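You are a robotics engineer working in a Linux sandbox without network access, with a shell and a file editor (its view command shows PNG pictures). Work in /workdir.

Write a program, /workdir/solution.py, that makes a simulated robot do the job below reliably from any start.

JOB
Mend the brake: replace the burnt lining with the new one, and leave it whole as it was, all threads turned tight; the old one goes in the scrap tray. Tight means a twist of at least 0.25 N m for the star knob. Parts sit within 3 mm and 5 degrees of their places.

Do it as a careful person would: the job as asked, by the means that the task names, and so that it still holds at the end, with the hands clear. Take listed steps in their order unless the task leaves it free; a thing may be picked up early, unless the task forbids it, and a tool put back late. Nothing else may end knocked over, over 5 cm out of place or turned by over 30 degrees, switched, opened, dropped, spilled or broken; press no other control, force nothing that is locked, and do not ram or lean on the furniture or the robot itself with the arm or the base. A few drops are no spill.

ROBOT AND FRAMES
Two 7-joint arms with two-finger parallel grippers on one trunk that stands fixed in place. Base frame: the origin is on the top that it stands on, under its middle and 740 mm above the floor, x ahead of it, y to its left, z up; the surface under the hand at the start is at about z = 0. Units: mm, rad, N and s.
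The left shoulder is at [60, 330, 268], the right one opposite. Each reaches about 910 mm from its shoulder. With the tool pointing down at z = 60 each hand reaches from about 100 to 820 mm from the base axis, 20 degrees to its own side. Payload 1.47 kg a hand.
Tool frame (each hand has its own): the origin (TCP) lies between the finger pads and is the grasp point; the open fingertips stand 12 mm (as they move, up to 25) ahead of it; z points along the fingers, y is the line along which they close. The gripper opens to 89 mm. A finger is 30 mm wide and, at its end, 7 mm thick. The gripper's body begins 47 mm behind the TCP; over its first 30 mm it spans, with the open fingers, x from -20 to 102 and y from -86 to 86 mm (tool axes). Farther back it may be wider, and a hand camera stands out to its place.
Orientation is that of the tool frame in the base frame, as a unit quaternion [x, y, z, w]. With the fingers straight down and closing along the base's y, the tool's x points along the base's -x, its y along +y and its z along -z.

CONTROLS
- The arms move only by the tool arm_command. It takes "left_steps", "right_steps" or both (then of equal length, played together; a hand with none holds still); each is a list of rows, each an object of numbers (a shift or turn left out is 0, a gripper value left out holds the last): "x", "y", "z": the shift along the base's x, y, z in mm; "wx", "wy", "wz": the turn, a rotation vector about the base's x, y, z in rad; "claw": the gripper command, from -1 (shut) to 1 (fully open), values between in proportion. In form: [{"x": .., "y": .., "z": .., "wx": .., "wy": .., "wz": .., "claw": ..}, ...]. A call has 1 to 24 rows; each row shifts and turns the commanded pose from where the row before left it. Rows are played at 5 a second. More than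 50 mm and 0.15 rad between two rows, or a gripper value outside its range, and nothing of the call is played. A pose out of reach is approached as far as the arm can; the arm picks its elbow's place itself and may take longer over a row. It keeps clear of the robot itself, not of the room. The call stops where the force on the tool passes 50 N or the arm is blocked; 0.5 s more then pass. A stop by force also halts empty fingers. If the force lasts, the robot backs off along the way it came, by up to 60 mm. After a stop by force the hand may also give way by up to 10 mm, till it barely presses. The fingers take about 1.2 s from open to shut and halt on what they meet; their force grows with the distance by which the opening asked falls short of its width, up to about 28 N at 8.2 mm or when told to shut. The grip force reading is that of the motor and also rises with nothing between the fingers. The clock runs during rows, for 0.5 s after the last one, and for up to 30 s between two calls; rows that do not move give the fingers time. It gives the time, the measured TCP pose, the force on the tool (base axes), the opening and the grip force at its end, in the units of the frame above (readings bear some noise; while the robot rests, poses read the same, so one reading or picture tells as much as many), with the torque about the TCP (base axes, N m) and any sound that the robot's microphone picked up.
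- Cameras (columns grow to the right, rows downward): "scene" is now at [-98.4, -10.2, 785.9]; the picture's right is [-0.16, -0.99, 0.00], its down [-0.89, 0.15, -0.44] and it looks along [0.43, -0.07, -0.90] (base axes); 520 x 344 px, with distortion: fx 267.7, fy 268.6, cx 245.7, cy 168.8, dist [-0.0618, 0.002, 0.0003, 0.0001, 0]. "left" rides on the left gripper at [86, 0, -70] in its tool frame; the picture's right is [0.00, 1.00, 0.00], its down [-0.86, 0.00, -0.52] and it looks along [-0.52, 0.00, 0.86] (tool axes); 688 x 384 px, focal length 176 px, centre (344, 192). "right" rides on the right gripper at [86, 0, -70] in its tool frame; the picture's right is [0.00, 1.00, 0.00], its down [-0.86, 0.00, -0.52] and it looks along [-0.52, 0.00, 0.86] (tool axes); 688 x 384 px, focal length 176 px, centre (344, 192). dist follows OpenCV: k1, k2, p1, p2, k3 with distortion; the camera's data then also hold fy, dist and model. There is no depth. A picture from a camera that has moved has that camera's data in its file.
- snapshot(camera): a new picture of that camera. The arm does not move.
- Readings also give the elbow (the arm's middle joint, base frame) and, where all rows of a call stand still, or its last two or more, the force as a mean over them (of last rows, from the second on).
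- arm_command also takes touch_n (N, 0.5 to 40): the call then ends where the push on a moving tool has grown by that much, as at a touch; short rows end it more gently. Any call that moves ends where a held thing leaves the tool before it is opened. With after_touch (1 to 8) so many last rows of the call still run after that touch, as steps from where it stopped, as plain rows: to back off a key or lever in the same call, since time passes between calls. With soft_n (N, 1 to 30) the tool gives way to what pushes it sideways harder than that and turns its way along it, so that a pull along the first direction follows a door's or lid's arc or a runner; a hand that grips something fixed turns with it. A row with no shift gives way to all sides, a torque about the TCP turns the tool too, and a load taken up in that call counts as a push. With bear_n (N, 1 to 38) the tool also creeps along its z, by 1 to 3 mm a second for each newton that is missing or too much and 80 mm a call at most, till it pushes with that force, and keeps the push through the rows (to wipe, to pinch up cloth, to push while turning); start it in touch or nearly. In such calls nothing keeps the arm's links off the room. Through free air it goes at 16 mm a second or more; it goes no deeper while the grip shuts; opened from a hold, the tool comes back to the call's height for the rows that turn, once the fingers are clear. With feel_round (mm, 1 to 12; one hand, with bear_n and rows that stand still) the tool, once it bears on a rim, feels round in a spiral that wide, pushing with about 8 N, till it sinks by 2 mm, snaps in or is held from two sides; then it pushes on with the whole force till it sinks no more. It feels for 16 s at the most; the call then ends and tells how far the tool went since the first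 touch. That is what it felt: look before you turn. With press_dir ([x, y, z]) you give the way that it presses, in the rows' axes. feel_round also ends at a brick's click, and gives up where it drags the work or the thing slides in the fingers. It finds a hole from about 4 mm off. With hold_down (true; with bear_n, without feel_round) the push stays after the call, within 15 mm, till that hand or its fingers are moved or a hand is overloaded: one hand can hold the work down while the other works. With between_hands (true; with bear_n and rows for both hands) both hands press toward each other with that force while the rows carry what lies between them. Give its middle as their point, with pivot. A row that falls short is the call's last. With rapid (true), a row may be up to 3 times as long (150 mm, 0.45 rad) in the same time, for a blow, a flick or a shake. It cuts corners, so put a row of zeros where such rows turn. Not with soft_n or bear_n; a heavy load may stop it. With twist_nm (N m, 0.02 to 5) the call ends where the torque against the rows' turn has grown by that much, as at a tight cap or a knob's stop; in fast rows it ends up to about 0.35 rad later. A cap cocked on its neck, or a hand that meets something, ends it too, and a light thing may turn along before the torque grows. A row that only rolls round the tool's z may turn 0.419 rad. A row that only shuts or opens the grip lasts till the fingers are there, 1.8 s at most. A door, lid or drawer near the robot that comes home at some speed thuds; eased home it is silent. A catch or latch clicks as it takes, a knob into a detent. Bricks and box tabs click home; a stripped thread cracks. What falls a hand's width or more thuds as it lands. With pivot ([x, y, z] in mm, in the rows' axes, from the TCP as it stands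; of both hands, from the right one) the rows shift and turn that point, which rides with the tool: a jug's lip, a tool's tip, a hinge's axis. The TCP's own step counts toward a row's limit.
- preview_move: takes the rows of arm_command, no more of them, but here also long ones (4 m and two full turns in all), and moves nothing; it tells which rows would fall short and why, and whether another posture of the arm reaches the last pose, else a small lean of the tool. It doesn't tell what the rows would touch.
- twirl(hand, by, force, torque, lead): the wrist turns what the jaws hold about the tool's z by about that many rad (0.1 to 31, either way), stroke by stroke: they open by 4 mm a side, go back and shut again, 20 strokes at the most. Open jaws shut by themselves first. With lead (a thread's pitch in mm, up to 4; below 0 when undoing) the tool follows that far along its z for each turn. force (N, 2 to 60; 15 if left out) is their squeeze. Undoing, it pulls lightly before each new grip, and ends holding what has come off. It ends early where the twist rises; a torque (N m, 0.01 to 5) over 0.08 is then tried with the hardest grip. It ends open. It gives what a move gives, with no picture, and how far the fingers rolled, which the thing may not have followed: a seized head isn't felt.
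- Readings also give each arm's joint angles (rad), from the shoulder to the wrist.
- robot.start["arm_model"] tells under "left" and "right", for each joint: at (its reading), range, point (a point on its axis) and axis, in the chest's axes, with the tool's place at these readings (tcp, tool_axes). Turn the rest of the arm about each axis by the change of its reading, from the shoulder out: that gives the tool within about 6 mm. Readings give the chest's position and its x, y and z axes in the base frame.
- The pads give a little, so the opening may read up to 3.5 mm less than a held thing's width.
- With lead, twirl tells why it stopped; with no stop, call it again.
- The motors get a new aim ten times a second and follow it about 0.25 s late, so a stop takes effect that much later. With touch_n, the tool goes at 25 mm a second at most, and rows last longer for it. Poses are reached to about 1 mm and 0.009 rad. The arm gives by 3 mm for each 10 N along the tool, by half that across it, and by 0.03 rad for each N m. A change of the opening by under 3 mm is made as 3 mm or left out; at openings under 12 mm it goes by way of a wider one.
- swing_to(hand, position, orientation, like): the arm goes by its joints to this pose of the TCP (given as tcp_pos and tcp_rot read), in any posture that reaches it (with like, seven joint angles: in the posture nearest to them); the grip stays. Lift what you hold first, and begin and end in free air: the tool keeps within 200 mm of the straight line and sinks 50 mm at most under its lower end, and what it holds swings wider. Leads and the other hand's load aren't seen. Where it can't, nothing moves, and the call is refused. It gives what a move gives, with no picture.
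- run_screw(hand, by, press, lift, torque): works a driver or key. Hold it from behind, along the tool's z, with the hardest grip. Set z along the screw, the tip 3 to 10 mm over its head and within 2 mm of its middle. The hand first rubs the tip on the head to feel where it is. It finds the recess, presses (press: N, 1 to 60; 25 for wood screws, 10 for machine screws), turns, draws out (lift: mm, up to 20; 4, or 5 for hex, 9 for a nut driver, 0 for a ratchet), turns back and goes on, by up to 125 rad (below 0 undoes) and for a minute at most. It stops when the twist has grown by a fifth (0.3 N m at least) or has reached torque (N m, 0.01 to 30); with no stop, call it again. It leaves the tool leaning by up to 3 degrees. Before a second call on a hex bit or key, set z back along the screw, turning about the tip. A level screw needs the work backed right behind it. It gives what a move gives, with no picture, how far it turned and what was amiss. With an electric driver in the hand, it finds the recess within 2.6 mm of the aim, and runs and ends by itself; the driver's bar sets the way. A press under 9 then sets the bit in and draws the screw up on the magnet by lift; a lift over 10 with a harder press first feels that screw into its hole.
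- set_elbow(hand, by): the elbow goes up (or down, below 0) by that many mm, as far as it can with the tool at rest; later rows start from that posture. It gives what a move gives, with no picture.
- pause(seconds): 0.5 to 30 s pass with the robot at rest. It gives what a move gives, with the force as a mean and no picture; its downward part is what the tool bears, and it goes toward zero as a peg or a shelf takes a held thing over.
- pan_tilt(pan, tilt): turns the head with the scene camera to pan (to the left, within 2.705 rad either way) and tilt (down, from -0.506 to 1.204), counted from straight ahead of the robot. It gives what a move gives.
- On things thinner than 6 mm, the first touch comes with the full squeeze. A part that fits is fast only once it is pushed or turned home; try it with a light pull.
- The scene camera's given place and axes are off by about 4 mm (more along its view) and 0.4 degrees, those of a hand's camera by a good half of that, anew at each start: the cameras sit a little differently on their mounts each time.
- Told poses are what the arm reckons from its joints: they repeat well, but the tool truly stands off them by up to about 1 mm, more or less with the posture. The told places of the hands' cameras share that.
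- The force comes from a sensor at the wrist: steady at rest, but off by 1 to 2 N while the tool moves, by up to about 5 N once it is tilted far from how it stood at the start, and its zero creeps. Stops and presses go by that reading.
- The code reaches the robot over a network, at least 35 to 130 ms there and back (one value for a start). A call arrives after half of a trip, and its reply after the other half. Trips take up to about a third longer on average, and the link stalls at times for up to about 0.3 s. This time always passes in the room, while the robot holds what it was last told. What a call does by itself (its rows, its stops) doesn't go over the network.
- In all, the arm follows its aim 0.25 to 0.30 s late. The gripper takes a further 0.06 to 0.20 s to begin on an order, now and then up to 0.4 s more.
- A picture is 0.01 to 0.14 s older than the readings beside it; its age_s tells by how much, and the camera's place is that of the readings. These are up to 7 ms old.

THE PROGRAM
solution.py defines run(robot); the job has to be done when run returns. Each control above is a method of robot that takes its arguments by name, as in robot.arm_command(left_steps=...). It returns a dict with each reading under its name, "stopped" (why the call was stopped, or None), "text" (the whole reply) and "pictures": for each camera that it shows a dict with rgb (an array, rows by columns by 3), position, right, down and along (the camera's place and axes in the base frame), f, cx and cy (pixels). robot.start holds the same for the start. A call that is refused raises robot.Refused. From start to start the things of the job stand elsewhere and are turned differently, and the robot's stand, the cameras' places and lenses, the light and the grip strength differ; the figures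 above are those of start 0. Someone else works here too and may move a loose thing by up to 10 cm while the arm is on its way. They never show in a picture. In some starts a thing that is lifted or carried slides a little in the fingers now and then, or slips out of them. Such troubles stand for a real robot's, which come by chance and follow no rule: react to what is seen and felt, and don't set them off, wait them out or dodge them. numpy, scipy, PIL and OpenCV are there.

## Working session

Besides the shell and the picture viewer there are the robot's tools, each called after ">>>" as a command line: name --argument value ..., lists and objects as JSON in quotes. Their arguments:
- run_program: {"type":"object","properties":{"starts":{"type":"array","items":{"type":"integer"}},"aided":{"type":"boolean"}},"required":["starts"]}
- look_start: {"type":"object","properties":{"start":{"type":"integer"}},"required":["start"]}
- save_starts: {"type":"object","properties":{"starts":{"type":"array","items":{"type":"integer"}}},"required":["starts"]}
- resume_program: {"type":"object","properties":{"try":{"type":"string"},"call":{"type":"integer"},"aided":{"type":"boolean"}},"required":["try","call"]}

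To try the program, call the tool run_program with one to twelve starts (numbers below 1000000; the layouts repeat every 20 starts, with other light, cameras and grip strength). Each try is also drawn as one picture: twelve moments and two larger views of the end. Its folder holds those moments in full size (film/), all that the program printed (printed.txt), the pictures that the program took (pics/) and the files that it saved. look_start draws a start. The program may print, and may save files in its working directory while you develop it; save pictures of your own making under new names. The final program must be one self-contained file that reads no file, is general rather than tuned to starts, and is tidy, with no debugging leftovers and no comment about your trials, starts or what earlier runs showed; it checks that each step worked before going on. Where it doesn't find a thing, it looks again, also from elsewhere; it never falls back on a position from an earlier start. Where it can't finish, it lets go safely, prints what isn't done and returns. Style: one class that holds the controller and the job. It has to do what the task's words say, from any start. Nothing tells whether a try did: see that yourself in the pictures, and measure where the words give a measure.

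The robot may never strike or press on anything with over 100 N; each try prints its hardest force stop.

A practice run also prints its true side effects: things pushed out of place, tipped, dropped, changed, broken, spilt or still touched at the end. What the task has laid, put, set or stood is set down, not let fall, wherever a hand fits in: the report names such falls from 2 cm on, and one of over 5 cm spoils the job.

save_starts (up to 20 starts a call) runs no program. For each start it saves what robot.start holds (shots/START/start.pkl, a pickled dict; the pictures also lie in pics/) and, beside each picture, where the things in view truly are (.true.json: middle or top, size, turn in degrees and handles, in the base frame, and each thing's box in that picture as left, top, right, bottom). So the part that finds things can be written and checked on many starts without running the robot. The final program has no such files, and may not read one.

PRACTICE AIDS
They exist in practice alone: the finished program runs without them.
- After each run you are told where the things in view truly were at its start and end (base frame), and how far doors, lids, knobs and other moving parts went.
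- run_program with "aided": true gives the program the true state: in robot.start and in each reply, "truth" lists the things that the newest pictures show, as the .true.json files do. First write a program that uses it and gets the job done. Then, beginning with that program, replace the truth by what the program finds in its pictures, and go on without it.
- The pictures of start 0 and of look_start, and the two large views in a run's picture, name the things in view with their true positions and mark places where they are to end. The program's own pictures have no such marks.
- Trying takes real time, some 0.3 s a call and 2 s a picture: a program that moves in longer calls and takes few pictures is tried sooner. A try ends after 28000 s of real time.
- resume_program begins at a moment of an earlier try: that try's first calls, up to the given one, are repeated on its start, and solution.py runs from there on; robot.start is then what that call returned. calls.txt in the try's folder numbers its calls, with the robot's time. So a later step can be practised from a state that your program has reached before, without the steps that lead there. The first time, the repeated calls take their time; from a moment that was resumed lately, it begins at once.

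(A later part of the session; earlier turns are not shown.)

```bash
cd /workdir && ls && wc -l src/*.py dev.py && cat build.sh && cat src/a_geom.py src/b_picture.py src/c_things.py
```

```text
G.json
Ga.json
Gb.json
Gc.json
Gd.json
ba0.py
build.sh
dev.py
ed.py
geo1.py
geo2.py
geo3.py
lib_explore.py
mont.py
pics
resume.py
runs
shots
show.sh
solution.py
src
src_v1
start0
tmp
v.npy
va.npy
vb.npy
vc.npy
vd.npy
vislib.py
  219 src/a_geom.py
  157 src/b_picture.py
  120 src/c_things.py
  137 src/d_find.py
  725 src/f_job.py
   74 dev.py
 1432 total
#!/bin/bash
cd /workdir; cat src/[a-z]_*.py > solution.py
for f in "$@"; do cat $f >> solution.py; done
python3 -c "import ast;ast.parse(open('solution.py').read())" && wc -l solution.py
from functools import cached_property

import cv2
import numpy as np
from scipy import ndimage
from scipy.spatial import cKDTree
from scipy.spatial.transform import Rotation

UP = np.array([0.0, 0.0, 1.0])


# ---------------------------------------------------------------- poses (4 x 4, mm and rad)

def rigid(shift=(0, 0, 0), turn=(0, 0, 0)):
    pose = np.eye(4)
    pose[:3, :3] = cv2.Rodrigues(np.array(turn, float))[0]
    pose[:3, 3] = shift
    return pose


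def upright(x, y, z=0.0, yaw=0.0):
    return rigid((x, y, z), (0, 0, yaw))


def pointing_down(x, y, z, yaw=0.0, pitch=0.0):
    """Tool pose with the fingers down. At yaw 0 the hand camera is on the robot's side; pitch raises it."""
    return upright(x, y, z, yaw) @ rigid(turn=(0, np.pi + pitch, 0))


def moved(pose, shift=(0, 0, 0), turn=(0, 0, 0)):
    """The pose shifted, and turned about its own origin, in base axes."""
    result = rigid(turn=turn) @ pose
    result[:3, 3] = pose[:3, 3] + shift
    return result


def raised(pose, by):
    return moved(pose, by * UP)


def inverse(pose):
    return np.linalg.inv(pose)


def apply(pose, points):
    return np.asarray(points, float) @ pose[:3, :3].T + pose[:3, 3]


def turn_of(pose):
    return Rotation.from_matrix(pose[:3, :3]).as_rotvec()


def difference(target, pose):
    """Shift and turn, in base axes, that take pose to target."""
    return target[:3, 3] - pose[:3, 3], turn_of(target @ inverse(pose))


def wrap(angle, period=2 * np.pi):
    return (angle + period / 2) % period - period / 2


def yaw_of(pose):
    """Heading of a part's x axis."""
    return np.arctan2(pose[1, 0], pose[0, 0])


def yaw_and_lean(tool):
    """A tool's orientation as a yaw from pointing down, followed by a lean about a level axis."""
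    lean = unit(np.cross(-UP, tool[:3, 2])) * np.arccos(np.clip(-tool[2, 2], -1, 1))
    level = rigid(turn=-lean) @ tool
    return np.arctan2(-level[0, 1], level[1, 1]), lean


def tilt_of(pose):
    return np.arccos(np.clip(pose[2, 2], -1, 1))


def unit(vectors):
    return vectors / np.maximum(np.linalg.norm(vectors, axis=-1, keepdims=True), 1e-9)


def norm(vector):
    return float(np.linalg.norm(vector))


def grid(*axes):
    """All combinations of the values given for each coordinate, one to a row."""
    return np.stack(np.meshgrid(*axes, indexing="ij"), -1).reshape(-1, len(axes)).astype(float)


def span(reach, step):
    count = int(round(reach / step))
    return step * np.arange(-count, count + 1)


# ---------------------------------------------------------------- shapes

def circle(radius, x=0.0, y=0.0, lobes=0, depth=0.0, count=None):
    angle = np.linspace(0, 2 * np.pi, count or int(np.clip(4 * radius, 24, 100)), endpoint=False)
    reach = radius - depth * (1 - np.cos(lobes * angle)) / 2
    return np.c_[x + reach * np.cos(angle), y + reach * np.sin(angle)]


def box(x0, x1, y0, y1):
    return np.array([[x0, y0], [x1, y0], [x1, y1], [x0, y1]], float)


class Solid:
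    """A prism along z with rounded edges; outline and hole are star-shaped polygons."""

    def __init__(self, outline, z0, z1, hole=None, bevel=0.4, hole_bevel=0.05, weight=1.0):
        self.z0, self.z1, self.weight = z0, z1, weight
        self.outline, self.hole = outline, hole
        self.middle = outline.mean(0)
        self.radius = np.linalg.norm(outline - self.middle, axis=1).max()
        self.outer = self._polar(outline)
        self.inner = None if hole is None else self._polar(hole)
        rims = self._rims(outline, bevel)
        if hole is not None:
            rims += self._rims(hole[::-1], hole_bevel)[:2]
        self.edges = np.concatenate(rims)

    def _polar(self, polygon):
        share = np.linspace(0, 1, 1 + 160 // len(polygon), endpoint=False)[None, :, None]
        points = polygon[:, None] * (1 - share) + np.roll(polygon, -1, 0)[:, None] * share
        points = points.reshape(-1, 2) - self.middle
        return np.interp(np.linspace(-np.pi, np.pi, 361), np.arctan2(points[:, 1], points[:, 0]),
                         np.linalg.norm(points, axis=1), period=2 * np.pi)

    def _rims(self, polygon, bevel):
        """Edge samples as rows: centre of the rounding, the two faces' normals, bevel, weight."""
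        sides = np.roll(polygon, -1, 0) - polygon
        lengths = np.linalg.norm(sides, axis=1)
        normals = np.c_[sides[:, 1], -sides[:, 0], np.zeros(len(sides))] / lengths[:, None]
        counts = np.maximum(1, (lengths / 1.9).astype(int))
        side = np.repeat(np.arange(len(sides)), counts)
        share = np.concatenate([(np.arange(n) + 0.5) / n for n in counts])
        points = polygon[side] + sides[side] * share[:, None]

        def rows(places, first, second):
            first, second = np.broadcast_arrays(first, second, places)[:2]
            return np.c_[places - bevel * (first + second), first, second,
                         np.tile([bevel, self.weight], (len(places), 1))]

        rims = [rows(np.c_[points, np.full(len(points), z)], normals[side], face)
                for z, face in ((self.z1, UP), (self.z0, -UP))]
        if len(polygon) == 4:
            heights = np.arange(self.z0 + 1, self.z1 - 0.9, 2.0)
            rims += [rows(np.c_[np.tile(corner, (len(heights), 1)), heights], normals[i - 1], normals[i])
                     for i, corner in enumerate(polygon)]
        return rims

    def flanks(self, eye):
        """Edge samples along the two outlines of a round solid, as seen from eye."""
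        heights = np.arange(self.z0 + 1.5, self.z1 - 1.4, 2.0)
        sight = eye[:2] - self.middle
        if len(self.outline) == 4 or np.ptp(self.outer) > 0.3 or not len(heights) or norm(sight) < 1.2 * self.radius:
            return np.zeros((0, 11))
        front = np.r_[unit(sight), 0]
        centres = np.c_[np.tile(self.middle, (len(heights), 1)), heights]
        return np.concatenate([
            np.c_[centres, np.tile(np.r_[unit(across + 3 * front), unit(across - 3 * front), self.radius, self.weight],
                                   (len(heights), 1))]
            for across in (np.cross(UP, front), np.cross(front, UP))])

    def holds(self, points, skin=0.0):
        """Whether points lie within the outline, and not in the hole, by more than skin."""
        flat = points[..., :2] - self.middle
        sector = np.rint(np.degrees(np.arctan2(flat[..., 1], flat[..., 0])) + 180).astype(int)
        reach = np.hypot(flat[..., 0], flat[..., 1])
        inside = reach < self.outer[sector] - skin
        return inside if self.inner is None else inside & (reach > self.inner[sector] + skin)

    def hides(self, points, eye, skin=0.5):
        """Whether the solid lies between each point and the eye."""
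        rays = eye - points
        rise = np.where(np.abs(rays[:, 2]) < 1e-6, 1e-6, rays[:, 2])
        slab = np.sort([(self.z0 + skin - points[:, 2]) / rise, (self.z1 - skin - points[:, 2]) / rise], axis=0)
        flat, run = points[:, :2] - self.middle, np.maximum((rays[:, :2] ** 2).sum(1), 1e-9)
        nearest = -(flat * rays[:, :2]).sum(1) / run
        half = np.sqrt(np.maximum(nearest ** 2 - ((flat ** 2).sum(1) - self.radius ** 2) / run, 0))
        first = np.maximum(np.maximum(slab[0], nearest - half), 0)
        last = np.minimum(np.minimum(slab[1], nearest + half), 1)
        hidden = last > first
        if hidden.any():
            along = np.linspace(first[hidden], last[hidden], 14)[..., None]
            hidden[hidden] = self.holds(points[hidden] + along * rays[hidden], skin).any(0)
        return hidden


def hidden_by(bodies, points, eye):
    """Which points are hidden from eye by bodies, given as (solids, pose)."""
    hidden = np.zeros(len(points), bool)
    for solids, pose in bodies:
        back = inverse(pose)
        own_points, own_eye = apply(back, points), apply(back, eye)
        for solid in solids:
            hidden |= solid.hides(own_points, own_eye)
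    return hidden


def visible_edges(solids, pose, eye, others=()):
    """Points, tangents and weights of the edges that eye sees, in the body's own frame."""
    own_eye = apply(inverse(pose), eye)
    shown = [solid for solid in solids if solid.weight]
    rows = np.concatenate([solid.edges for solid in shown] + [solid.flanks(own_eye) for solid in shown])
    centre, first, second, bevel, weight = rows[:, :3], rows[:, 3:6], rows[:, 6:9], rows[:, 9:10], rows[:, 10]
    sight = unit(own_eye - centre)
    facing = np.stack([(first * sight).sum(1), (second * sight).sum(1)])
    outline = facing.min(0) < 0.15
    tangent, between = unit(np.cross(first, second)), unit(first + second)
    grazing = unit(np.cross(tangent, sight))
    grazing *= np.sign((grazing * between).sum(1))[:, None]
    points = centre + bevel * np.where(outline[:, None], grazing, between)
    keep = facing.max(0) > 0.05
    weight = np.where(outline | (bevel[:, 0] < 0.1), weight, 0.3 * weight)
    points, tangent, weight = points[keep], tangent[keep], weight[keep]
    seen = ~hidden_by([(solids, pose), *others], apply(pose, points), eye)
    return points[seen], tangent[seen], weight[seen]


# ---------------------------------------------------------------- pictures

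class Picture:
    """One camera picture, with the camera's pose and whatever of the robot blocks its view."""

    def __init__(self, data, mount=np.eye(4), blockers=()):
        self.rgb = np.asarray(data["rgb"], np.float32)
        self.told = np.eye(4)
        axes = np.c_[data["right"], data["down"], data["along"]]
        self.told[:3, :3], self.told[:3, 3] = Rotation.from_matrix(axes).as_matrix(), data["position"]
        self.pose = self.told @ mount
        self.focal = np.array([data["f"], data.get("fy", data["f"])])
        self.centre = np.array([data["cx"], data["cy"]]) - 0.5
        self.dist = np.array(data.get("dist", np.zeros(5)), float)
        self.blockers = list(blockers)
        self.smooth = cv2.GaussianBlur(self.rgb, (0, 0), 0.6)
        self.contrast = np.median(self.rgb) / 14

    @property
    def eye(self):
        return self.pose[:3, 3]

    def project(self, points, pose=None):
        pose = self.pose if pose is None else pose
        own = (np.asarray(points, float) - pose[:3, 3]) @ pose[:3, :3]
        flat = own[..., :2] / np.maximum(own[..., 2:], 1e-3)
        if self.dist.any():
            k1, k2, p1, p2, k3 = self.dist
            x, y = flat[..., 0], flat[..., 1]
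            square = np.minimum(x * x + y * y, 3.0)
            radial = 1 + square * (k1 + square * (k2 + square * k3))
            flat = np.stack([x * radial + 2 * p1 * x * y + p2 * (square + 2 * x * x),
                             y * radial + p1 * (square + 2 * y * y) + 2 * p2 * x * y], -1)
        return flat * self.focal + self.centre

    def within(self, pixels, margin=2):
        return ((pixels > margin) & (pixels < np.array(self.rgb.shape[1::-1]) - 1 - margin)).all(-1)

    def colours(self, pixels):
        pixels = np.clip(pixels, -10, 2000).astype(np.float32)
        return cv2.remap(self.smooth, pixels[..., 0], pixels[..., 1], cv2.INTER_LINEAR,
                         borderMode=cv2.BORDER_REPLICATE)

    def sees(self, points, others=()):
        ahead = (points - self.eye) @ self.pose[:3, 2] > 10
        return ahead & self.within(self.project(points)) & ~hidden_by([*self.blockers, *others], points, self.eye)

    @cached_property
    def tints(self):
        """Each pixel's red, blue (both against green) and brightness, as logarithms against the table's."""
        table = grid(np.arange(140, 460, 12), np.arange(-300, 330, 12), [0])
        logs = np.log(self.smooth + 4)
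        logs = logs - np.median(self.sample(logs, self.project(table[self.sees(table)])), axis=0)
        return np.dstack([logs[..., 0] - logs[..., 1], logs[..., 2] - logs[..., 1], logs.mean(2)])

    @staticmethod
    def sample(image, pixels):
        place = np.rint(np.clip(pixels, 0, np.array(image.shape[1::-1]) - 1)).astype(int)
        return image[place[..., 1], place[..., 0]]

    def coloured(self, colour, points):
        pixels = self.project(points)
        tints = self.sample(self.tints, pixels)
        return ((tints > colour[0]) & (tints < colour[1])).all(-1) & self.within(pixels)

    @cached_property
    def edge_maps(self):
        """How clearly (0 to 1) an edge passes near each pixel, for eight directions of its normal."""
        across, down = (cv2.Sobel(self.smooth, cv2.CV_32F, *order) / (8 * self.contrast) for order in ((1, 0), (0, 1)))
        slopes = [np.linalg.norm(across * np.cos(angle) + down * np.sin(angle), axis=2)
                  for angle in np.arange(8, dtype=np.float32) * np.float32(np.pi / 8)]
        clear = [np.maximum(slopes[i] - 1.3 * slopes[(i + 4) % 8], 0) for i in range(8)]
        return np.dstack([cv2.GaussianBlur(each / (each + 1.0), (0, 0), 0.7) for each in clear])

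    def edge_scores(self, points, tangents, shifts):
        """How clearly each edge point shows, with all of them moved by each of the shifts."""
        places = points + shifts[:, None]
        pixels = self.project(places)
        run = self.project(places + tangents) - pixels
        direction = np.rint(np.arctan2(run[..., 0], -run[..., 1]) * 8 / np.pi).astype(int) % 8
        place = np.rint(np.clip(pixels, 0, np.array(self.rgb.shape[1::-1]) - 1)).astype(int)
        return self.edge_maps[place[..., 1], place[..., 0], direction]

    def outline(self, solids, pose, others=()):
        """Visible edge points of a body with their pixels, their normals in the picture and their weights."""
        points, tangents, weights = visible_edges(solids, pose, self.eye, [*self.blockers, *others])
        pixels = self.project(apply(pose, points))
        run = self.project(apply(pose, points + tangents)) - pixels
        normals = unit(run[:, ::-1] * [1, -1])
        weights = weights * np.minimum(1, 1.5 * np.linalg.norm(run, axis=1))
        depths = np.linalg.norm(apply(pose, points) - self.eye, axis=1)
        first, second = cKDTree(pixels).query_pairs(2.5, output_type="ndarray").T
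        crowded = ((np.abs((normals[first] * normals[second]).sum(1)) > 0.85)
                   & (np.abs(depths[first] - depths[second]) > 3))
        weights[np.where(depths[first] > depths[second], first, second)[crowded]] *= 0.1
        keep = self.within(pixels, 4)
        return points[keep], pixels[keep], normals[keep], weights[keep]

    def edge_profiles(self, pixels, normals, reach):
        """Edge strength along each normal, in quarter pixels from -reach to reach."""
        offsets = np.arange(-reach - 0.5, reach + 0.51, 0.25)
        line = pixels[:, None] + offsets[None, :, None] * normals[:, None]
        side = (normals[:, ::-1] * [1, -1])[:, None]
        colours = sum(self.colours(line + k * side) for k in (-0.8, 0, 0.8)) / 3
        return offsets[2:-2], np.linalg.norm(colours[:, 4:] - colours[:, :-4], axis=2) / self.contrast

    def find_edges(self, pixels, normals, spread):
        """Offset along each normal to the likeliest edge, and how clear that edge is (0 to 1)."""
        offsets, strength = self.edge_profiles(pixels, normals, np.ceil(2 * spread + 0.5))
        strength = ndimage.gaussian_filter1d(strength, 1.0, axis=1)
        before, middle, after = strength[:, :-2], strength[:, 1:-1], strength[:, 2:]
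        merit = np.sqrt(middle) * np.exp(-0.5 * (offsets[1:-1] / spread) ** 2) * ((middle >= before) & (middle > after))
        pick = np.arange(len(pixels)), merit.argmax(1)
        bend = np.minimum(before[pick] - 2 * middle[pick] + after[pick], -1e-6)
        fine = np.clip(0.5 * (before[pick] - after[pick]) / bend, -0.5, 0.5)
        clear = np.where(merit[pick] > 0, middle[pick] ** 2 / (middle[pick] ** 2 + 2.5 ** 2), 0)
        return offsets[1:-1][pick[1]] + 0.25 * fine, clear


def fit_edges(sights, layout, slack, spreads=(3, 2, 1.5, 1, 0.8, 0.8)):
    """Least-squares fit of edge models to pictures.

    sights: (picture, solids, others) for each body in each picture. layout(values) gives each
    sight's camera pose and body pose; slack is how far each value is expected to lie from zero.
    Returns the values and the share of the edges that were found in their place.
    """
    slack = np.asarray(slack, float)
    values, share = np.zeros(len(slack)), 0.0
    for spread in spreads:
        matches = []
        for (picture, solids, others), (camera, pose) in zip(sights, layout(values)):
            picture.pose = camera
            points, pixels, normals, weights = picture.outline(solids, pose, others)
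            offsets, clear = picture.find_edges(pixels, normals, spread) if len(points) else (weights, weights)
            matches.append((picture, points, pixels + offsets[:, None] * normals, normals, weights, clear))
        weights, clear = (np.concatenate([match[i] for match in matches]) for i in (4, 5))
        if len(weights) < 20:
            return values, 0.0

        def misses(trial):
            return np.concatenate([((picture.project(apply(pose, points), camera) - found) * normals).sum(1)
                                   for (picture, points, found, normals, _, _), (camera, pose)
                                   in zip(matches, layout(trial))])

        miss = misses(values)
        slopes = np.stack([(misses(values + 1e-3 * step) - miss) / 1e-3 for step in np.diag(slack)], 1)
        change = np.zeros(len(slack))
        for _ in range(6):
            rest = miss + slopes @ change
            trust = weights * clear / (1 + (rest / (0.45 * spread)) ** 2) ** 2
            change = -np.linalg.solve(slopes.T @ (trust[:, None] * slopes) + np.eye(len(slack)),
                                      slopes.T @ (trust * miss) + values / slack)
        values = values + change * slack
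        share = (weights * (clear > 0.2) * (np.abs(miss + slopes @ change) < 0.7)).sum() / weights.sum()
    return values, share


# ---------------------------------------------------------------- the things of the job

STUD_TOP = 117.0
SHAFT_TOP = 70.8
PLATE_MIDDLE = 8.1
PITCH = 1.5

# Colours as lower and upper bounds of Picture.tints.
ORANGE = (0.02, -1.6, -2.2), (0.8, 0.1, 0.8)
YELLOW = (-0.3, -4.0, -2.0), (0.25, -0.08, 0.9)
STEEL = (-0.6, 0.05, -1.2), (0.12, 0.8, 1.3)
BLACK = (-0.6, 0.06, -3.5), (0.13, 0.8, 0.9)
BLUE = (-1.5, 0.2, -1.5), (-0.1, 2.0, 0.9)
RED = (0.14, -2.0, -2.5), (3.0, 0.6, 0.8)
WOOD = (-0.13, -0.4, -1.0), (0.2, 0.22, 0.7)


class Thing:
    """A thing's shape and colour, and its pose once it has been seen.

    face: points on its top that show its colour. period: the turn about z after which it looks
    the same. band: the heights between which the fingers take it. seat: its height on the brake.
    """

    def __init__(self, name, solids, face, colour, period, band=None, seat=None):
        self.name, self.solids, self.face, self.colour = name, solids, face, colour
        self.period, self.band, self.seat = period, band, seat
        self.width = 2 * max(solid.radius for solid in solids)
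        self.height = max(solid.z1 for solid in solids)
        self.is_part, self.forked = band is not None, period > np.pi
        self.rim = np.concatenate([np.c_[circle(solid.radius, count=12), np.full(12, z)] for solid in solids
                                   for z in (solid.z0, solid.z1) if solid.hole is not None] or [np.zeros((1, 3))])
        self.stances = [upright(0, 0, 0, yaw) for yaw in (np.arange(0, period, 0.13) if self.width > 100 else [0])]
        self.tumbles = [rigid(turn=tilt * np.array([np.cos(way), np.sin(way), 0]))
                        for tilt in np.linspace(0, np.pi, 14)[1:7 if period > 1 else None] if band
                        for way in np.arange(0, 2 * np.pi, 0.25 / max(np.sin(tilt), 0.01))]
        self.pose = None


def ring(radius, z):
    return np.c_[circle(radius, count=20), np.full(20, z)]


def brake_base():
    bolts = [Solid(circle(5.55, x, y, count=6), 12.7, 15.3, bevel=0.3) for x in (-33, 48.4) for y in (-48.35, 48.35)]
    solids = [Solid(box(-42.3, 58.5, -58.55, 58.55), 0, 12.7, bevel=1.5), *bolts,
              Solid(circle(28), 12.7, 36, weight=0), Solid(circle(24.9), 36, 40, bevel=0.8),
              Solid(box(-7.67, 7.67, -7.67, 7.67), 40, SHAFT_TOP), Solid(circle(4.8), SHAFT_TOP, STUD_TOP - 0.7, bevel=1.2),
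              Solid(circle(4.1, 41.6), 12.7, 74, bevel=1.2)]
    face = grid((-25, -5, 15, 35), (-52, -40, 40, 52), [12.7])
    return Thing("brake", solids, face, BLUE, 2 * np.pi)


def lining(name, seat):
    fork = [box(24, 36.95, -10, 10), box(36.95, 49.2, 4.67, 10), box(36.95, 49.2, -10, -4.67)]
    solids = [Solid(circle(26), 0, 11, circle(12.5), 1.35, 0.8), *(Solid(piece, 4.1, 6.9, bevel=0.3) for piece in fork)]
    return Thing(name, solids, ring(19, 11), ORANGE, 2 * np.pi, (0, 11), seat)


def brake_disc():
    solids = [Solid(circle(25), 0, 13, box(-8.2, 8.2, -8.2, 8.2), 0.95)]
    return Thing("brake disc", solids, ring(18, 13), STEEL, np.pi / 2, (0, 13), 51)


def spring_plate():
    solids = [Solid(circle(24), 0, 8, circle(6.35), 0.55), Solid(circle(13), 8, 28.6, circle(6.35), weight=0),
              Solid(circle(15.3), 28.6, 32, circle(6.35))]
    return Thing("spring plate", solids, ring(20, 8), YELLOW, 0, (0, 8), 75)


def star_knob():
    solids = [Solid(circle(23, lobes=7, depth=1.87, count=84), 9, 24, circle(5.6), 1.45),
              Solid(circle(12), 0, 9, circle(5.6))]
    return Thing("star knob", solids, ring(14, 24), BLACK, 2 * np.pi / 7, (9, 24), 107)


def scrap_tray():
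    def rounded(radius):
        corners = circle(radius, count=24)
        return corners + 54 * np.sign(corners + 1e-6 * corners[:, ::-1] * [-1, 1])

    solids = [Solid(rounded(11), 0, 25, rounded(8), 1.0), Solid(rounded(8), 0, 4, weight=0)]
    return Thing("scrap tray", solids, grid(span(52, 26), span(52, 26), [12]), RED, np.pi / 2)


# ---------------------------------------------------------------- the hand

FULL_GAP = 89.0


def fingertip(gap):
    """How far the fingertips stand ahead of the TCP."""
    return np.interp(gap, [0, 16, 28, 38, 46, 52, 56, 64, 75, 89], [24.4, 25.5, 25.3, 24.6, 23.8, 22.7, 22, 20.3, 17.5, 12.4])


def hand_in_view(gap):
    """What of the hand may block its own camera's view."""
    solids = [Solid(box(-20, 35, -50, 50), -110, -46)]
    for side in (-1, 1):
        solids += [Solid(box(-17, 17, *sorted([side * (gap / 2 + 0.3), side * (gap / 2 + 15)])), -47, fingertip(gap) + 2),
                   Solid(box(-19, 19, *sorted([side * (gap / 2 + 10), side * 90])), -60, fingertip(gap) - 30)]
    return solids


def hand_points(width, gap):
    """Points on the hand as it shuts from gap on a thing of that width."""
    def block(*ranges):
        return grid(*(np.linspace(low, high, 1 + int(np.ceil((high - low) / 10))) for low, high in ranges))

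    tip, side = fingertip(width), gap / 2
    half = np.concatenate([block((-15, 15), (width / 2 + 1, side + 8), (tip, tip)),
                           block((-15, 15), (side, side + 13), (-20, tip - 10)),
                           *(block((-9, 9), (side + 15 + out, side + 15 + out), (-14 - 1.2 * out, -14 - 1.2 * out))
                             for out in range(0, 33, 8)),
                           block((-21, 21), (0, 54), (-44, -44)), block((68, 103), (0, 16), (-50, -50)),
                           block((105, 105), (0, 16), (-100, -60)), block((-60, -60), (0, 22), (-130, -75)),
                           block((-50, -50), (0, 40), (-260, -140)), block((50, 50), (0, 40), (-260, -140))])
    return np.concatenate([half, half * [1, -1, 1]])
```

```bash
cd /workdir && cat src/d_find.py
```

```text
# ---------------------------------------------------------------- finding things

CHANCE_EDGE = 0.3


def thinned(arrays, count):
    pick = np.linspace(0, len(arrays[0]) - 1, min(count, len(arrays[0]))).astype(int)
    return [array[pick] for array in arrays]


def likely_poses(thing, pictures, attitudes, places, relief, count=4):
    """Where the pictures may show the thing, at rest in one of the attitudes, the likeliest first."""
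    shares = np.array([picture.sees(places + 10 * UP) / np.linalg.norm(places - picture.eye, axis=1) ** 2
                       for picture in pictures])
    shares /= shares.sum(0) + 1 / 700 ** 2
    best, poses = np.zeros(len(places)), np.zeros((len(places), 4, 4))
    for attitude in attitudes:
        rests = places + relief.rest(places, apply(attitude, thing.rim))[:, None] * UP
        merit = sum(share * np.mean([picture.coloured(thing.colour, rests + point)
                                     for point in apply(attitude, thing.face[::2])], axis=0)
                    for picture, share in zip(pictures, shares))
        tried = np.flatnonzero(merit > 0.35)
        edges = 0
        for picture, share in zip(pictures, shares):
            points, tangents = thinned(visible_edges(thing.solids, attitude, 1e5 * UP)[:2], 70)
            edges += share[tried] * picture.edge_scores(apply(attitude, points), apply(attitude, tangents),
                                                        rests[tried]).mean(1)
        scores = np.minimum(merit[tried], 0.7) * edges
        better = tried[scores > best[tried]]
        best[tried] = np.maximum(best[tried], scores)
        poses[better] = attitude
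        poses[better, :3, 3] = rests[better]
    found = []
    while len(found) < count and best.max() > 0.06:
        found.append(poses[best.argmax()])
        best[np.linalg.norm(places - places[best.argmax()], axis=1) < 0.6 * thing.width] = 0
    return found


def best_match(thing, pictures, guesses, shifts, others):
    """Of the guessed poses, each moved by each of the shifts, the one whose edges show best.

    An edge that shows counts for a pose, one that is missing against it, and a hidden one not at all.
    """
    scores = np.zeros((len(guesses), len(shifts)))
    for row, guess in zip(scores, guesses):
        for picture in pictures:
            edges = visible_edges(thing.solids, guess, picture.eye, [*picture.blockers, *others])
            points, tangents, weights = thinned(edges, 150)
            shown = picture.edge_scores(apply(guess, points), tangents @ guess[:3, :3].T, shifts) - CHANCE_EDGE
            row += shown @ weights * len(edges[0]) / max(len(points), 1)
    guess, shift = np.unravel_index(scores.argmax(), scores.shape)
    return moved(guesses[guess], shifts[shift])


def headings(thing, pose, reach=np.pi, step=0.1):
    """The pose turned about its own z, by up to reach either way."""
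    return [pose @ upright(0, 0, 0, turn) for turn in span(min(reach, thing.period / 2), step)]


def farther(pose, eye, share):
    """The pose moved away from the eye, so that a body there looks smaller by that share."""
    return moved(pose, share * (apply(pose, 8 * UP) - eye))


def fitted(thing, pictures, guess, slack, others, axes=np.eye(3)):
    """The pose near guess that fits the pictures, and how well (0 to 1) edges and colour agree with it.

    slack: how far it is expected to lie from guess, along and about the given axes. Light and blur
    change how large a thing looks, so its size is left a little free.
    """
    def pose_at(values):
        return moved(guess, axes @ values[:3], axes @ values[3:6])

    def layout(values):
        return [(picture.pose, farther(pose_at(values), picture.eye, values[6])) for picture in pictures]

    values, share = fit_edges([(picture, thing.solids, others) for picture in pictures], layout,
                              (*slack, 0.006 * thing.is_part + 1e-5), (2, 1.5, 1, 0.8, 0.8))
    pose = pose_at(values)
    fitted.size = values[6]
    face = apply(pose, thing.face)
    coloured = np.concatenate([picture.coloured(thing.colour, face[picture.sees(face, [(thing.solids, pose), *others])])
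                               for picture in pictures])
    return pose, share * min(1.0, (coloured.sum() + 1) / (0.5 * len(coloured) + 1))


def resting_pose(thing, pictures, guess, shifts, turn, others):
    """The pose that fits the pictures, from guess moved by one of the shifts and turned by up to turn, and how well."""
    guess = best_match(thing, pictures, headings(thing, guess, turn), shifts, others)
    guess = best_match(thing, pictures, headings(thing, guess, 0.12, 0.03), level_shifts(1, 0.5), others)
    leaning = np.sin(tilt_of(guess)) > 0.05
    return fitted(thing, pictures, guess, (3, 3, 3, 0.2, 0.2, 0.5) if leaning else (3, 3, 0.1, 0.003, 0.003, 0.5), others)


def level_shifts(reach, step=1.5):
    return grid(span(reach, step), span(reach, step), [0])


class Relief:
    """A map of how high things stand over the table."""

    CELL, CORNER, SHAPE = 2.0, np.array([-100.0, -600.0]), (450, 650)
    MARGINS = 2, 4, 6, 10, 14, 20

    def __init__(self, clutter, bodies):
        heights = clutter.copy()
        for solids, pose in bodies:
            for solid in solids:
                rims = [apply(pose, np.c_[np.tile(rim, (2, 1)), np.repeat([solid.z0, solid.z1], len(rim))])
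                        for rim in (solid.outline, solid.hole) if rim is not None]
                hulls = [cv2.convexHull(self.cells(rim)[:, ::-1].astype(np.int32)) for rim in rims]
                layer = cv2.fillPoly(np.zeros_like(heights), hulls, float(rims[0][:, 2].max()))
                heights = np.maximum(heights, layer)
        self.heights = heights
        self.widened = [cv2.dilate(heights, cv2.getStructuringElement(cv2.MORPH_ELLIPSE, (margin + 1, margin + 1)))
                        for margin in self.MARGINS]

    @classmethod
    def cells(cls, points):
        return np.clip(np.rint((points[..., :2] - cls.CORNER) / cls.CELL), 0, np.array(cls.SHAPE) - 1).astype(int)

    @classmethod
    def places(cls):
        return grid(*(low + cls.CELL * np.arange(count) for low, count in zip(cls.CORNER, cls.SHAPE)), [0])

    def rest(self, places, points):
        """How high the origin of a body with these points comes to lie when it is lowered at each place."""
        return np.max([self.heights[tuple(self.cells(places + point).T)] - point[2] for point in points], axis=0)

    def room(self, points):
        """By how many mm points that come down from above pass all things; 0 where they meet one."""
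        cells = tuple(self.cells(points).T)
        clear = [margin for margin, heights in zip(self.MARGINS, self.widened) if (points[:, 2] > heights[cells] + 1).all()]
        return max(clear, default=0)
```

```bash
cd /workdir && sed -n 1,380p src/f_job.py
```

```text
# ---------------------------------------------------------------- the controller and the job

SHOULDER = np.array([60.0, 330.0])
TRAVEL_HEIGHT = 178.0
OPENING = 14.0
STROKE = 2 * np.pi * 5 / 7
LEAD = PITCH / (2 * np.pi)
FIRM_TWIST, LEAST_TWIST = 0.42, 0.33
HOME = pointing_down(330, 60, 350)
PLAIN_POSTURE = [0.8, -0.1, 0.0, 1.9, 0.0, 1.5, -2.35]
TABLE = grid(np.arange(20, 640, 3.0), np.arange(-480, 600, 3.0), [0])
LOOKOUTS = [pointing_down(x, y, 270, yaw, 0.54)
            for x, y, yaw in ((330, 60, 0), (370, -130, 0), (380, 260, 0.6), (300, -60, 1.6), (400, 130, 4.4))]


class Mishap(Exception):
    """A step did not work; it may be tried again."""


class Hopeless(Exception):
    """The job cannot be finished."""


def bearing(tool):
    return np.arctan2(tool[1, 3] - SHOULDER[1], tool[0, 3] - SHOULDER[0])


def wrist_angle(tool):
    """About what the left arm's last joint reads with the tool at this pose."""
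    return wrap(yaw_and_lean(tool)[0] - bearing(tool) - np.pi)


def strain(tool):
    """How awkward a pose is for the left arm: the wrist near its stop, or the arm folded up tight."""
    twist, radius = abs(wrist_angle(tool)), norm(tool[:2, 3] - 250 * tool[:2, 2] - SHOULDER)
    return 0.05 * twist ** 2 + 15 * max(0, twist - 2.55) + max(0, 240 - radius) / 20


def line(start, end, step, turn_step, swing=None):
    """Tool poses on the way from start to end; swing is the change of yaw, where not the shortest."""
    (yaw, lean), (end_yaw, end_lean) = yaw_and_lean(start), yaw_and_lean(end)
    swing = wrap(end_yaw - yaw) if swing is None else swing
    shift = end[:3, 3] - start[:3, 3]
    count = int(np.ceil(max(norm(shift) / step, (abs(swing) + norm(end_lean - lean)) / turn_step, 1e-6)))
    return [moved(pointing_down(*start[:3, 3], yaw + share * swing), share * shift, lean + share * (end_lean - lean))
            for share in np.arange(1, count + 1) / count]


def rows_for(start, poses):
    steps = [np.concatenate(difference(pose, before)) for before, pose in zip([start, *poses], poses)]
    return [dict(zip(("x", "y", "z", "wx", "wy", "wz"), step.tolist())) for step in steps]


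class BrakeMender:
    """Takes the brake apart with the left hand, swaps the burnt lining and builds it up again."""

    def __init__(self, robot):
        self.robot, self.reading = robot, robot.start
        self.aim = self.tool
        self.mount = np.eye(4)
        self.clutter = np.zeros(Relief.SHAPE, np.float32)
        self.held = self.grip = None
        self.tight = False
        self.brake, self.tray = brake_base(), scrap_tray()
        self.knob, self.new, self.burnt = star_knob(), lining("new lining", None), None
        self.stack = [lining("lower lining", 40), brake_disc(), lining("upper lining", 64), spring_plate(), self.knob]
        self.things = [self.brake, self.tray, self.new, *self.stack]

    # ------------------------------------------------------------ moving

    def pose_of(self, hand):
        return rigid(self.reading[hand + "_tcp_pos"], Rotation.from_quat(self.reading[hand + "_tcp_rot"]).as_rotvec())

    @property
    def tool(self):
        return self.pose_of("left")

    @property
    def gap(self):
        return self.reading["left_finger_gap"]

    def play(self, poses, gap=None, **options):
        """Take the tool through the poses, one to a row. Returns why it stopped early, if it did."""
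        for first in range(0, len(poses), 24):
            part = poses[first:first + 24]
            rows = rows_for(self.aim, part)
            if gap is not None:
                rows[0]["claw"] = float(2 * gap / FULL_GAP - 1)
            try:
                self.reading = self.robot.arm_command(left_steps=rows, **options)
            except self.robot.Refused as refusal:
                raise Mishap(f"a move was refused: {refusal}") from None
            stopped, before = self.reading["stopped"], self.aim
            shift, turn = difference(self.tool, part[-1])
            if stopped and "row's line" in stopped:
                way = unit(part[-1][:3, 3] - before[:3, 3])
                self.aim = moved(part[-1], way * (way @ shift), turn)
            elif stopped:
                self.aim = self.tool
            elif norm(shift) > 4 or norm(turn) > 0.06:
                self.aim, stopped = self.tool, "the arm fell short"
            else:
                self.aim = moved(part[-1], 0.2 * shift, 0.2 * turn)
            self.watch_grip(stopped)
            if stopped:
                return stopped
        return None

    def watch_grip(self, stopped):
        part = self.held
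        if part:
            part.pose = self.tool @ self.grip
            if self.gap < part.width - 7 or "left the tool" in (stopped or ""):
                self.held = part.pose = None
                raise Mishap(f"the {part.name} slipped out of the fingers")

    def move(self, target, gap=None, step=40.0, **options):
        return self.play(line(self.aim, target, step, 0.14), gap, **options)

    def settle(self, target):
        """Correct what the arm is off from the target that it has just moved to."""
        for _ in range(3):
            shift, turn = difference(self.tool, target)
            if norm(shift) < 1.0 and norm(turn) < 0.02:
                return
            self.aim = self.tool
            self.move(target)
        if norm(self.tool[:3, 3] - target[:3, 3]) > 3:
            raise Mishap("the hand does not get to its place")

    def route(self, target, step=40.0, turn_step=0.14):
        """Up to where the hand clears all things, across, and down to target, within the wrist's range."""
        up, over = (raised(pose, max(0, TRAVEL_HEIGHT - pose[2, 3])) for pose in (self.aim, target))
        swing = wrist_angle(over) - self.reading["left_joint angles"][6] + bearing(over) - bearing(up)
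        swing += wrap(yaw_and_lean(over)[0] - yaw_and_lean(up)[0] - swing)
        return (line(self.aim, up, step, turn_step) + [up] + line(up, over, step, turn_step, swing)
                + [over] + line(over, target, step, turn_step))

    def travel(self, target, gap=None):
        poses = self.route(target)
        stopped = self.play(poses, gap)
        if stopped:
            raise Mishap(f"the hand was held up on its way: {stopped}")

    def reaches(self, target):
        reply = self.robot.preview_move(left_steps=rows_for(self.aim, self.route(target, 400, 1.0)))
        return "fall short" not in reply["text"]

    def unwind(self):
        """High over the table, swing the arm into its plain posture."""
        self.move(raised(self.aim, max(0, HOME[2, 3] - self.aim[2, 3])))
        try:
            self.reading = self.robot.swing_to(hand="left", position=HOME[:3, 3].tolist(), like=PLAIN_POSTURE,
                                               orientation=Rotation.from_matrix(HOME[:3, :3]).as_quat().tolist())
        except self.robot.Refused as refusal:
            print(f"The arm keeps its posture: {refusal}")
        self.aim = self.tool
        self.watch_grip(self.reading["stopped"])

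    def feel_down(self, by, step=4.0, force=5.0):
        """Lower the tool until it meets something. Returns whether it did."""
        return bool(self.move(raised(self.aim, -by), step=step, touch_n=force))

    def open_jaws(self, gap):
        self.held = None
        self.play([self.aim], min(gap, FULL_GAP))

    def choose(self, options, part):
        """Of the tool poses, each with its cost, the best that has room for the hand and is in reach."""
        relief, points = Relief(self.clutter, self.bodies(part)), hand_points(part.width, part.width + OPENING)
        rooms = [relief.room(apply(tool, points)) for _, tool in options]
        rated = [(cost + strain(tool) + 4 / room, tool) for (cost, tool), room in zip(options, rooms) if room]
        for _, tool in sorted(rated, key=lambda option: option[0])[:80]:
            if self.reaches(tool):
                return tool
        raise Mishap(f"there is no room for the hand at the {part.name}")

    # ------------------------------------------------------------ seeing

    def look(self):
        data = self.robot.snapshot(camera="left")["pictures"]["left"]
        return Picture(data, self.mount, [(hand_in_view(self.gap), self.tool)])

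    def look_from(self, tools):
        pictures = []
        for tool in tools:
            if self.reaches(tool):
                self.travel(tool, None if self.held else FULL_GAP)
                pictures.append(self.look())
        return pictures

    def views_of(self, place, wrist_angles=(-0.9, 0.9)):
        """Pictures of a place on the table from above, one for each angle of the wrist."""
        relief, points = Relief(self.clutter, []), hand_points(FULL_GAP, FULL_GAP)
        for share in 0, 0.25, 0.5, 1:
            out = place[:2] + share * (LOOKOUTS[0][:2, 3] - place[:2]) - SHOULDER
            spot = SHOULDER + unit(out) * np.clip(norm(out), 270, 640)
            views = [pointing_down(*spot, TRAVEL_HEIGHT, np.arctan2(out[1], out[0]) + np.pi + angle)
                     for angle in wrist_angles]
            if all(relief.room(apply(view, points)) for view in views):
                break
        return self.look_from(sorted(views, key=lambda view: abs(wrist_angle(view) - wrist_angle(self.aim))))

    def bodies(self, but=None):
        return [(thing.solids, thing.pose) for thing in self.things if thing is not but and thing.pose is not None]

    def seat_of(self, part, heading=0.0):
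        return self.brake.pose @ upright(0, 0, part.seat, heading)

    def on_stud(self, pose):
        return self.brake.pose is not None and norm(pose[:2, 3] - self.brake.pose[:2, 3]) < 8 and pose[2, 3] > 30

    def confirm(self, thing, pictures, guess, turn=np.pi, least=0.5):
        """Take on the pose near guess at which the pictures show the thing, if there is one."""
        shifts, others = level_shifts(6), self.bodies(thing)
        if self.on_stud(guess):
            guess = self.seat_of(thing, yaw_of(inverse(self.brake.pose) @ guess))
            shifts = grid([0], [0], np.arange(0, STUD_TOP + 3 - thing.seat, 0.5))
        pose, quality = resting_pose(thing, pictures, guess, shifts, turn, others)
        self.note("confirm", thing, pictures, pose, quality)
        seen = quality > least and all(norm(pose[:3, 3] - other[:3, 3]) > 8 for solids, other in others
                                       if solids is not self.tray.solids)
        if seen:
            thing.pose = pose
        return seen

    def still_there(self, thing):
        """Whether a new picture shows the thing where it was."""
        before = thing.pose
        return self.confirm(thing, [self.look()], before, 0.2, 0.38) and norm(thing.pose[:3, 3] - before[:3, 3]) < 4

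    def fit_brake(self, pictures, guess, spreads, knob_turn=None):
        """Fit the whole brake and the camera's seat on the hand to pictures. Returns both poses and how well they fit.

        The knob counts only once its heading on the brake is known.
        """
        things = [self.brake, *self.stack]
        seats = [np.eye(4)] + [upright(0, 0, part.seat, (knob_turn or 0) * (part is self.knob)) for part in self.stack]
        bodies = [(thing.solids, guess @ seat) for thing, seat in zip(things, seats)]
        pairs = [(picture, i) for picture in pictures for i in range(len(things) - (knob_turn is None))]
        start = inverse(pictures[0].told) @ pictures[0].pose

        def poses(values):
            return moved(guess, values[6:9], values[9] * UP), start @ rigid(values[:3], values[3:6])

        def layout(values):
            base, mount = poses(values)
            cameras = [picture.told @ mount for picture, _ in pairs]
            return [(camera, farther(base @ seats[i], camera[:3, 3], values[10 + i])) for camera, (_, i) in zip(cameras, pairs)]

        values, quality = fit_edges([(picture, things[i].solids, bodies[:i] + bodies[i + 1:]) for picture, i in pairs],
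                                    layout, [3, 3, 3, 0.006, 0.006, 0.006, 3, 3, 0.05, 0.05] + [0.002] * len(things), spreads)
        for picture in pictures:
            picture.pose = picture.told @ start
        return *poses(values), quality

    def calibrate(self, guess):
        """Fit the brake's pose and the camera's seat on the hand to close views from all round."""
        pictures = self.look_from([self.over_brake(guess, 148, wrist) for wrist in (-2.4, -1.2, 0, 1.2, 2.4)])
        if len(pictures) < 3:
            return False
        guess = best_match(self.brake, pictures, headings(self.brake, guess, 0.15, 0.03), level_shifts(9), [])
        guess, mount, _ = self.fit_brake(pictures, guess, (5, 4, 3, 2, 1.5, 1))
        for picture in pictures:
            picture.pose = picture.told @ mount
        knob = best_match(self.knob, pictures, headings(self.knob, raised(guess, self.knob.seat), step=0.03),
                          grid([0], [0], span(3, 0.5)), [])
        base, mount, quality = self.fit_brake(pictures, guess, (1.5, 1, 0.8, 0.8), yaw_of(knob) - yaw_of(guess))
        self.note("calibrate", self.brake, pictures, base, quality)
        if quality > 0.5:
            self.mount, self.brake.pose = mount, base
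            for part in self.stack:
                part.pose = self.seat_of(part, (yaw_of(knob) - yaw_of(guess)) * (part is self.knob))
            self.tell_burnt(pictures)
        return quality > 0.5

    def find_brake(self):
        """Look over the table until the brake is found. Returns the pictures."""
        pictures, half_turn = [], upright(PLATE_MIDDLE * 2, 0, 0, np.pi)
        for lookouts in LOOKOUTS[:3], LOOKOUTS[3:]:
            pictures += self.look_from(lookouts)
            guesses = likely_poses(self.brake, pictures, self.brake.stances, TABLE, Relief(self.clutter, []), 3)
            fits = [self.fit_brake(pictures, guess @ twin, (4, 3, 2, 1.5, 1, 0.8))
                    for guess in guesses for twin in (np.eye(4), half_turn)]
            for pose, _, quality in sorted(fits, key=lambda fit: -fit[2]):
                self.note("sighting", self.brake, pictures, pose, quality)
                if quality > 0.45 and self.calibrate(pose):
                    return pictures
        raise Hopeless("the brake is nowhere to be seen")

    def tell_burnt(self, pictures):
        """Of the linings on the brake, the burnt one is the one whose side looks less red."""
        def redness(part):
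            side = apply(part.pose, np.c_[circle(part.width / 2), np.full(len(circle(part.width / 2)), part.height / 2)])
            return np.median(np.concatenate([
                picture.sample(picture.tints, picture.project(side[picture.sees(side, self.bodies())]))[:, 0]
                for picture in pictures]))

        self.note(f"redness {[redness(part) for part in self.stack if part.forked]}", self.brake, [], None, 0)
        self.burnt = min((part for part in self.stack if part.forked), key=redness)
        self.burnt.name, self.burnt.colour, self.new.seat = "burnt lining", BLACK, self.burnt.seat

    def inspect(self, thing, guess):
        return self.confirm(thing, self.views_of(guess[:3, 3]), guess)

    def sightings(self, thing, pictures, attitudes, places):
        """Poses at which the pictures seem to show the thing, the clearest first."""
        others = self.bodies(thing)
        places = places[self.clutter[tuple(Relief.cells(places).T)] == 0]
        guesses = likely_poses(thing, pictures, attitudes, places, Relief(self.clutter, others))
        rated = [resting_pose(thing, pictures, guess, level_shifts(3), np.pi, others) for guess in guesses]
        for pose, quality in rated:
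            self.note("sighting", thing, pictures, pose, quality)
        return [pose for pose, quality in sorted(rated, key=lambda sighting: -sighting[1]) if quality > 0.42]

    def search(self, thing, pictures):
        """Find a thing in the given pictures, or else in new ones from the lookouts."""
        thing.pose = None
        near = self.tool[:3, 3] * [1, 1, 0] + level_shifts(120, 3)
        for lookouts in [], LOOKOUTS[:3], LOOKOUTS[3:]:
            pictures = self.look_from(lookouts) or pictures
            for attitudes, places in (thing.stances, TABLE), (thing.tumbles, near):
                if any(self.inspect(thing, pose) for pose in self.sightings(thing, pictures, attitudes, places)):
                    return
        raise Hopeless(f"the {thing.name} is nowhere to be seen")

    def take_stock(self, part):
        """Look again at the part in work and at all that lies near the hand, and find what is not where it was."""
        here = self.tool[:3, 3]
        pictures = self.views_of(here)

        def gone(thing):
            if thing is not part and (self.on_stud(thing.pose) or norm(thing.pose[:2, 3] - here[:2]) > 150):
                return False
            face = apply(thing.pose, thing.face)
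            clear = [picture for picture in pictures if thing is part or picture.sees(face, self.bodies(thing)).mean() > 0.8]
            return bool(clear) and not self.confirm(thing, clear, thing.pose, least=0.45)

        missing = [thing for thing in self.things[1:] if thing is not self.held and (thing.pose is None or gone(thing))]
        for thing in missing:
            thing.pose = None
        for thing in missing:
            by_brake = thing is part and norm(here[:2] - self.brake.pose[:2, 3]) < 120
            if not (by_brake and self.confirm(thing, pictures, self.seat_of(thing))):
                self.search(thing, pictures)

    def survey(self):
        """Find the things of the job, and mark as tall all else that is not bare table."""
        pictures = self.find_brake()
        for picture in pictures:
            picture.pose = picture.told @ self.mount
        self.search(self.tray, pictures)
        self.search(self.new, pictures)
        places = Relief.places()
        bare = np.any([picture.coloured(WOOD, places) for picture in pictures], axis=0)
        for thing in self.things:
            bare |= np.linalg.norm(places - thing.pose[:3, 3], axis=1) < thing.width / 2 + 25
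        bare |= np.linalg.norm(places[:, :2] - SHOULDER, axis=1) < 150
        other = cv2.morphologyEx((~bare).reshape(Relief.SHAPE).astype(np.uint8), cv2.MORPH_OPEN, np.ones((9, 9)))
        self.clutter = 270 * other.astype(np.float32)

    def gauge(self, part, picture):
        """Measure how the held part sits in the fingers: at the depth at which it was taken, unless it has slid."""
        axes, others = self.tool[:3, :3], self.bodies(part)
        guess = best_match(part, [picture], headings(part, part.pose, 0.18, 0.03), level_shifts(1, 0.5), others)
        pose, quality = fitted(part, [picture], guess, (1, 1, 0.02, 0.001, 0.001, 0.3), others, axes)
        self.note("gauge", part, [picture], pose, quality)
        guesses = [moved(guess, turn=tilt * axes[:, 1]) for guess in headings(part, guess, 0.1) for tilt in span(0.48, 0.08)]
        guess = best_match(part, [picture], guesses, grid(span(7, 1), [0], span(9, 1)) @ axes.T, others)
        slid, slid_quality = fitted(part, [picture], guess, (1, 0.5, 3, 0.005, 0.1, 0.1), others, axes)
        if slid_quality > quality + 0.1:
            self.note("SLID", part, [picture], slid, slid_quality)
            pose, quality = slid, slid_quality
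        if quality > 0.4:
            part.pose, self.grip = pose, inverse(self.tool) @ pose

    # ------------------------------------------------------------ taking and setting down
```

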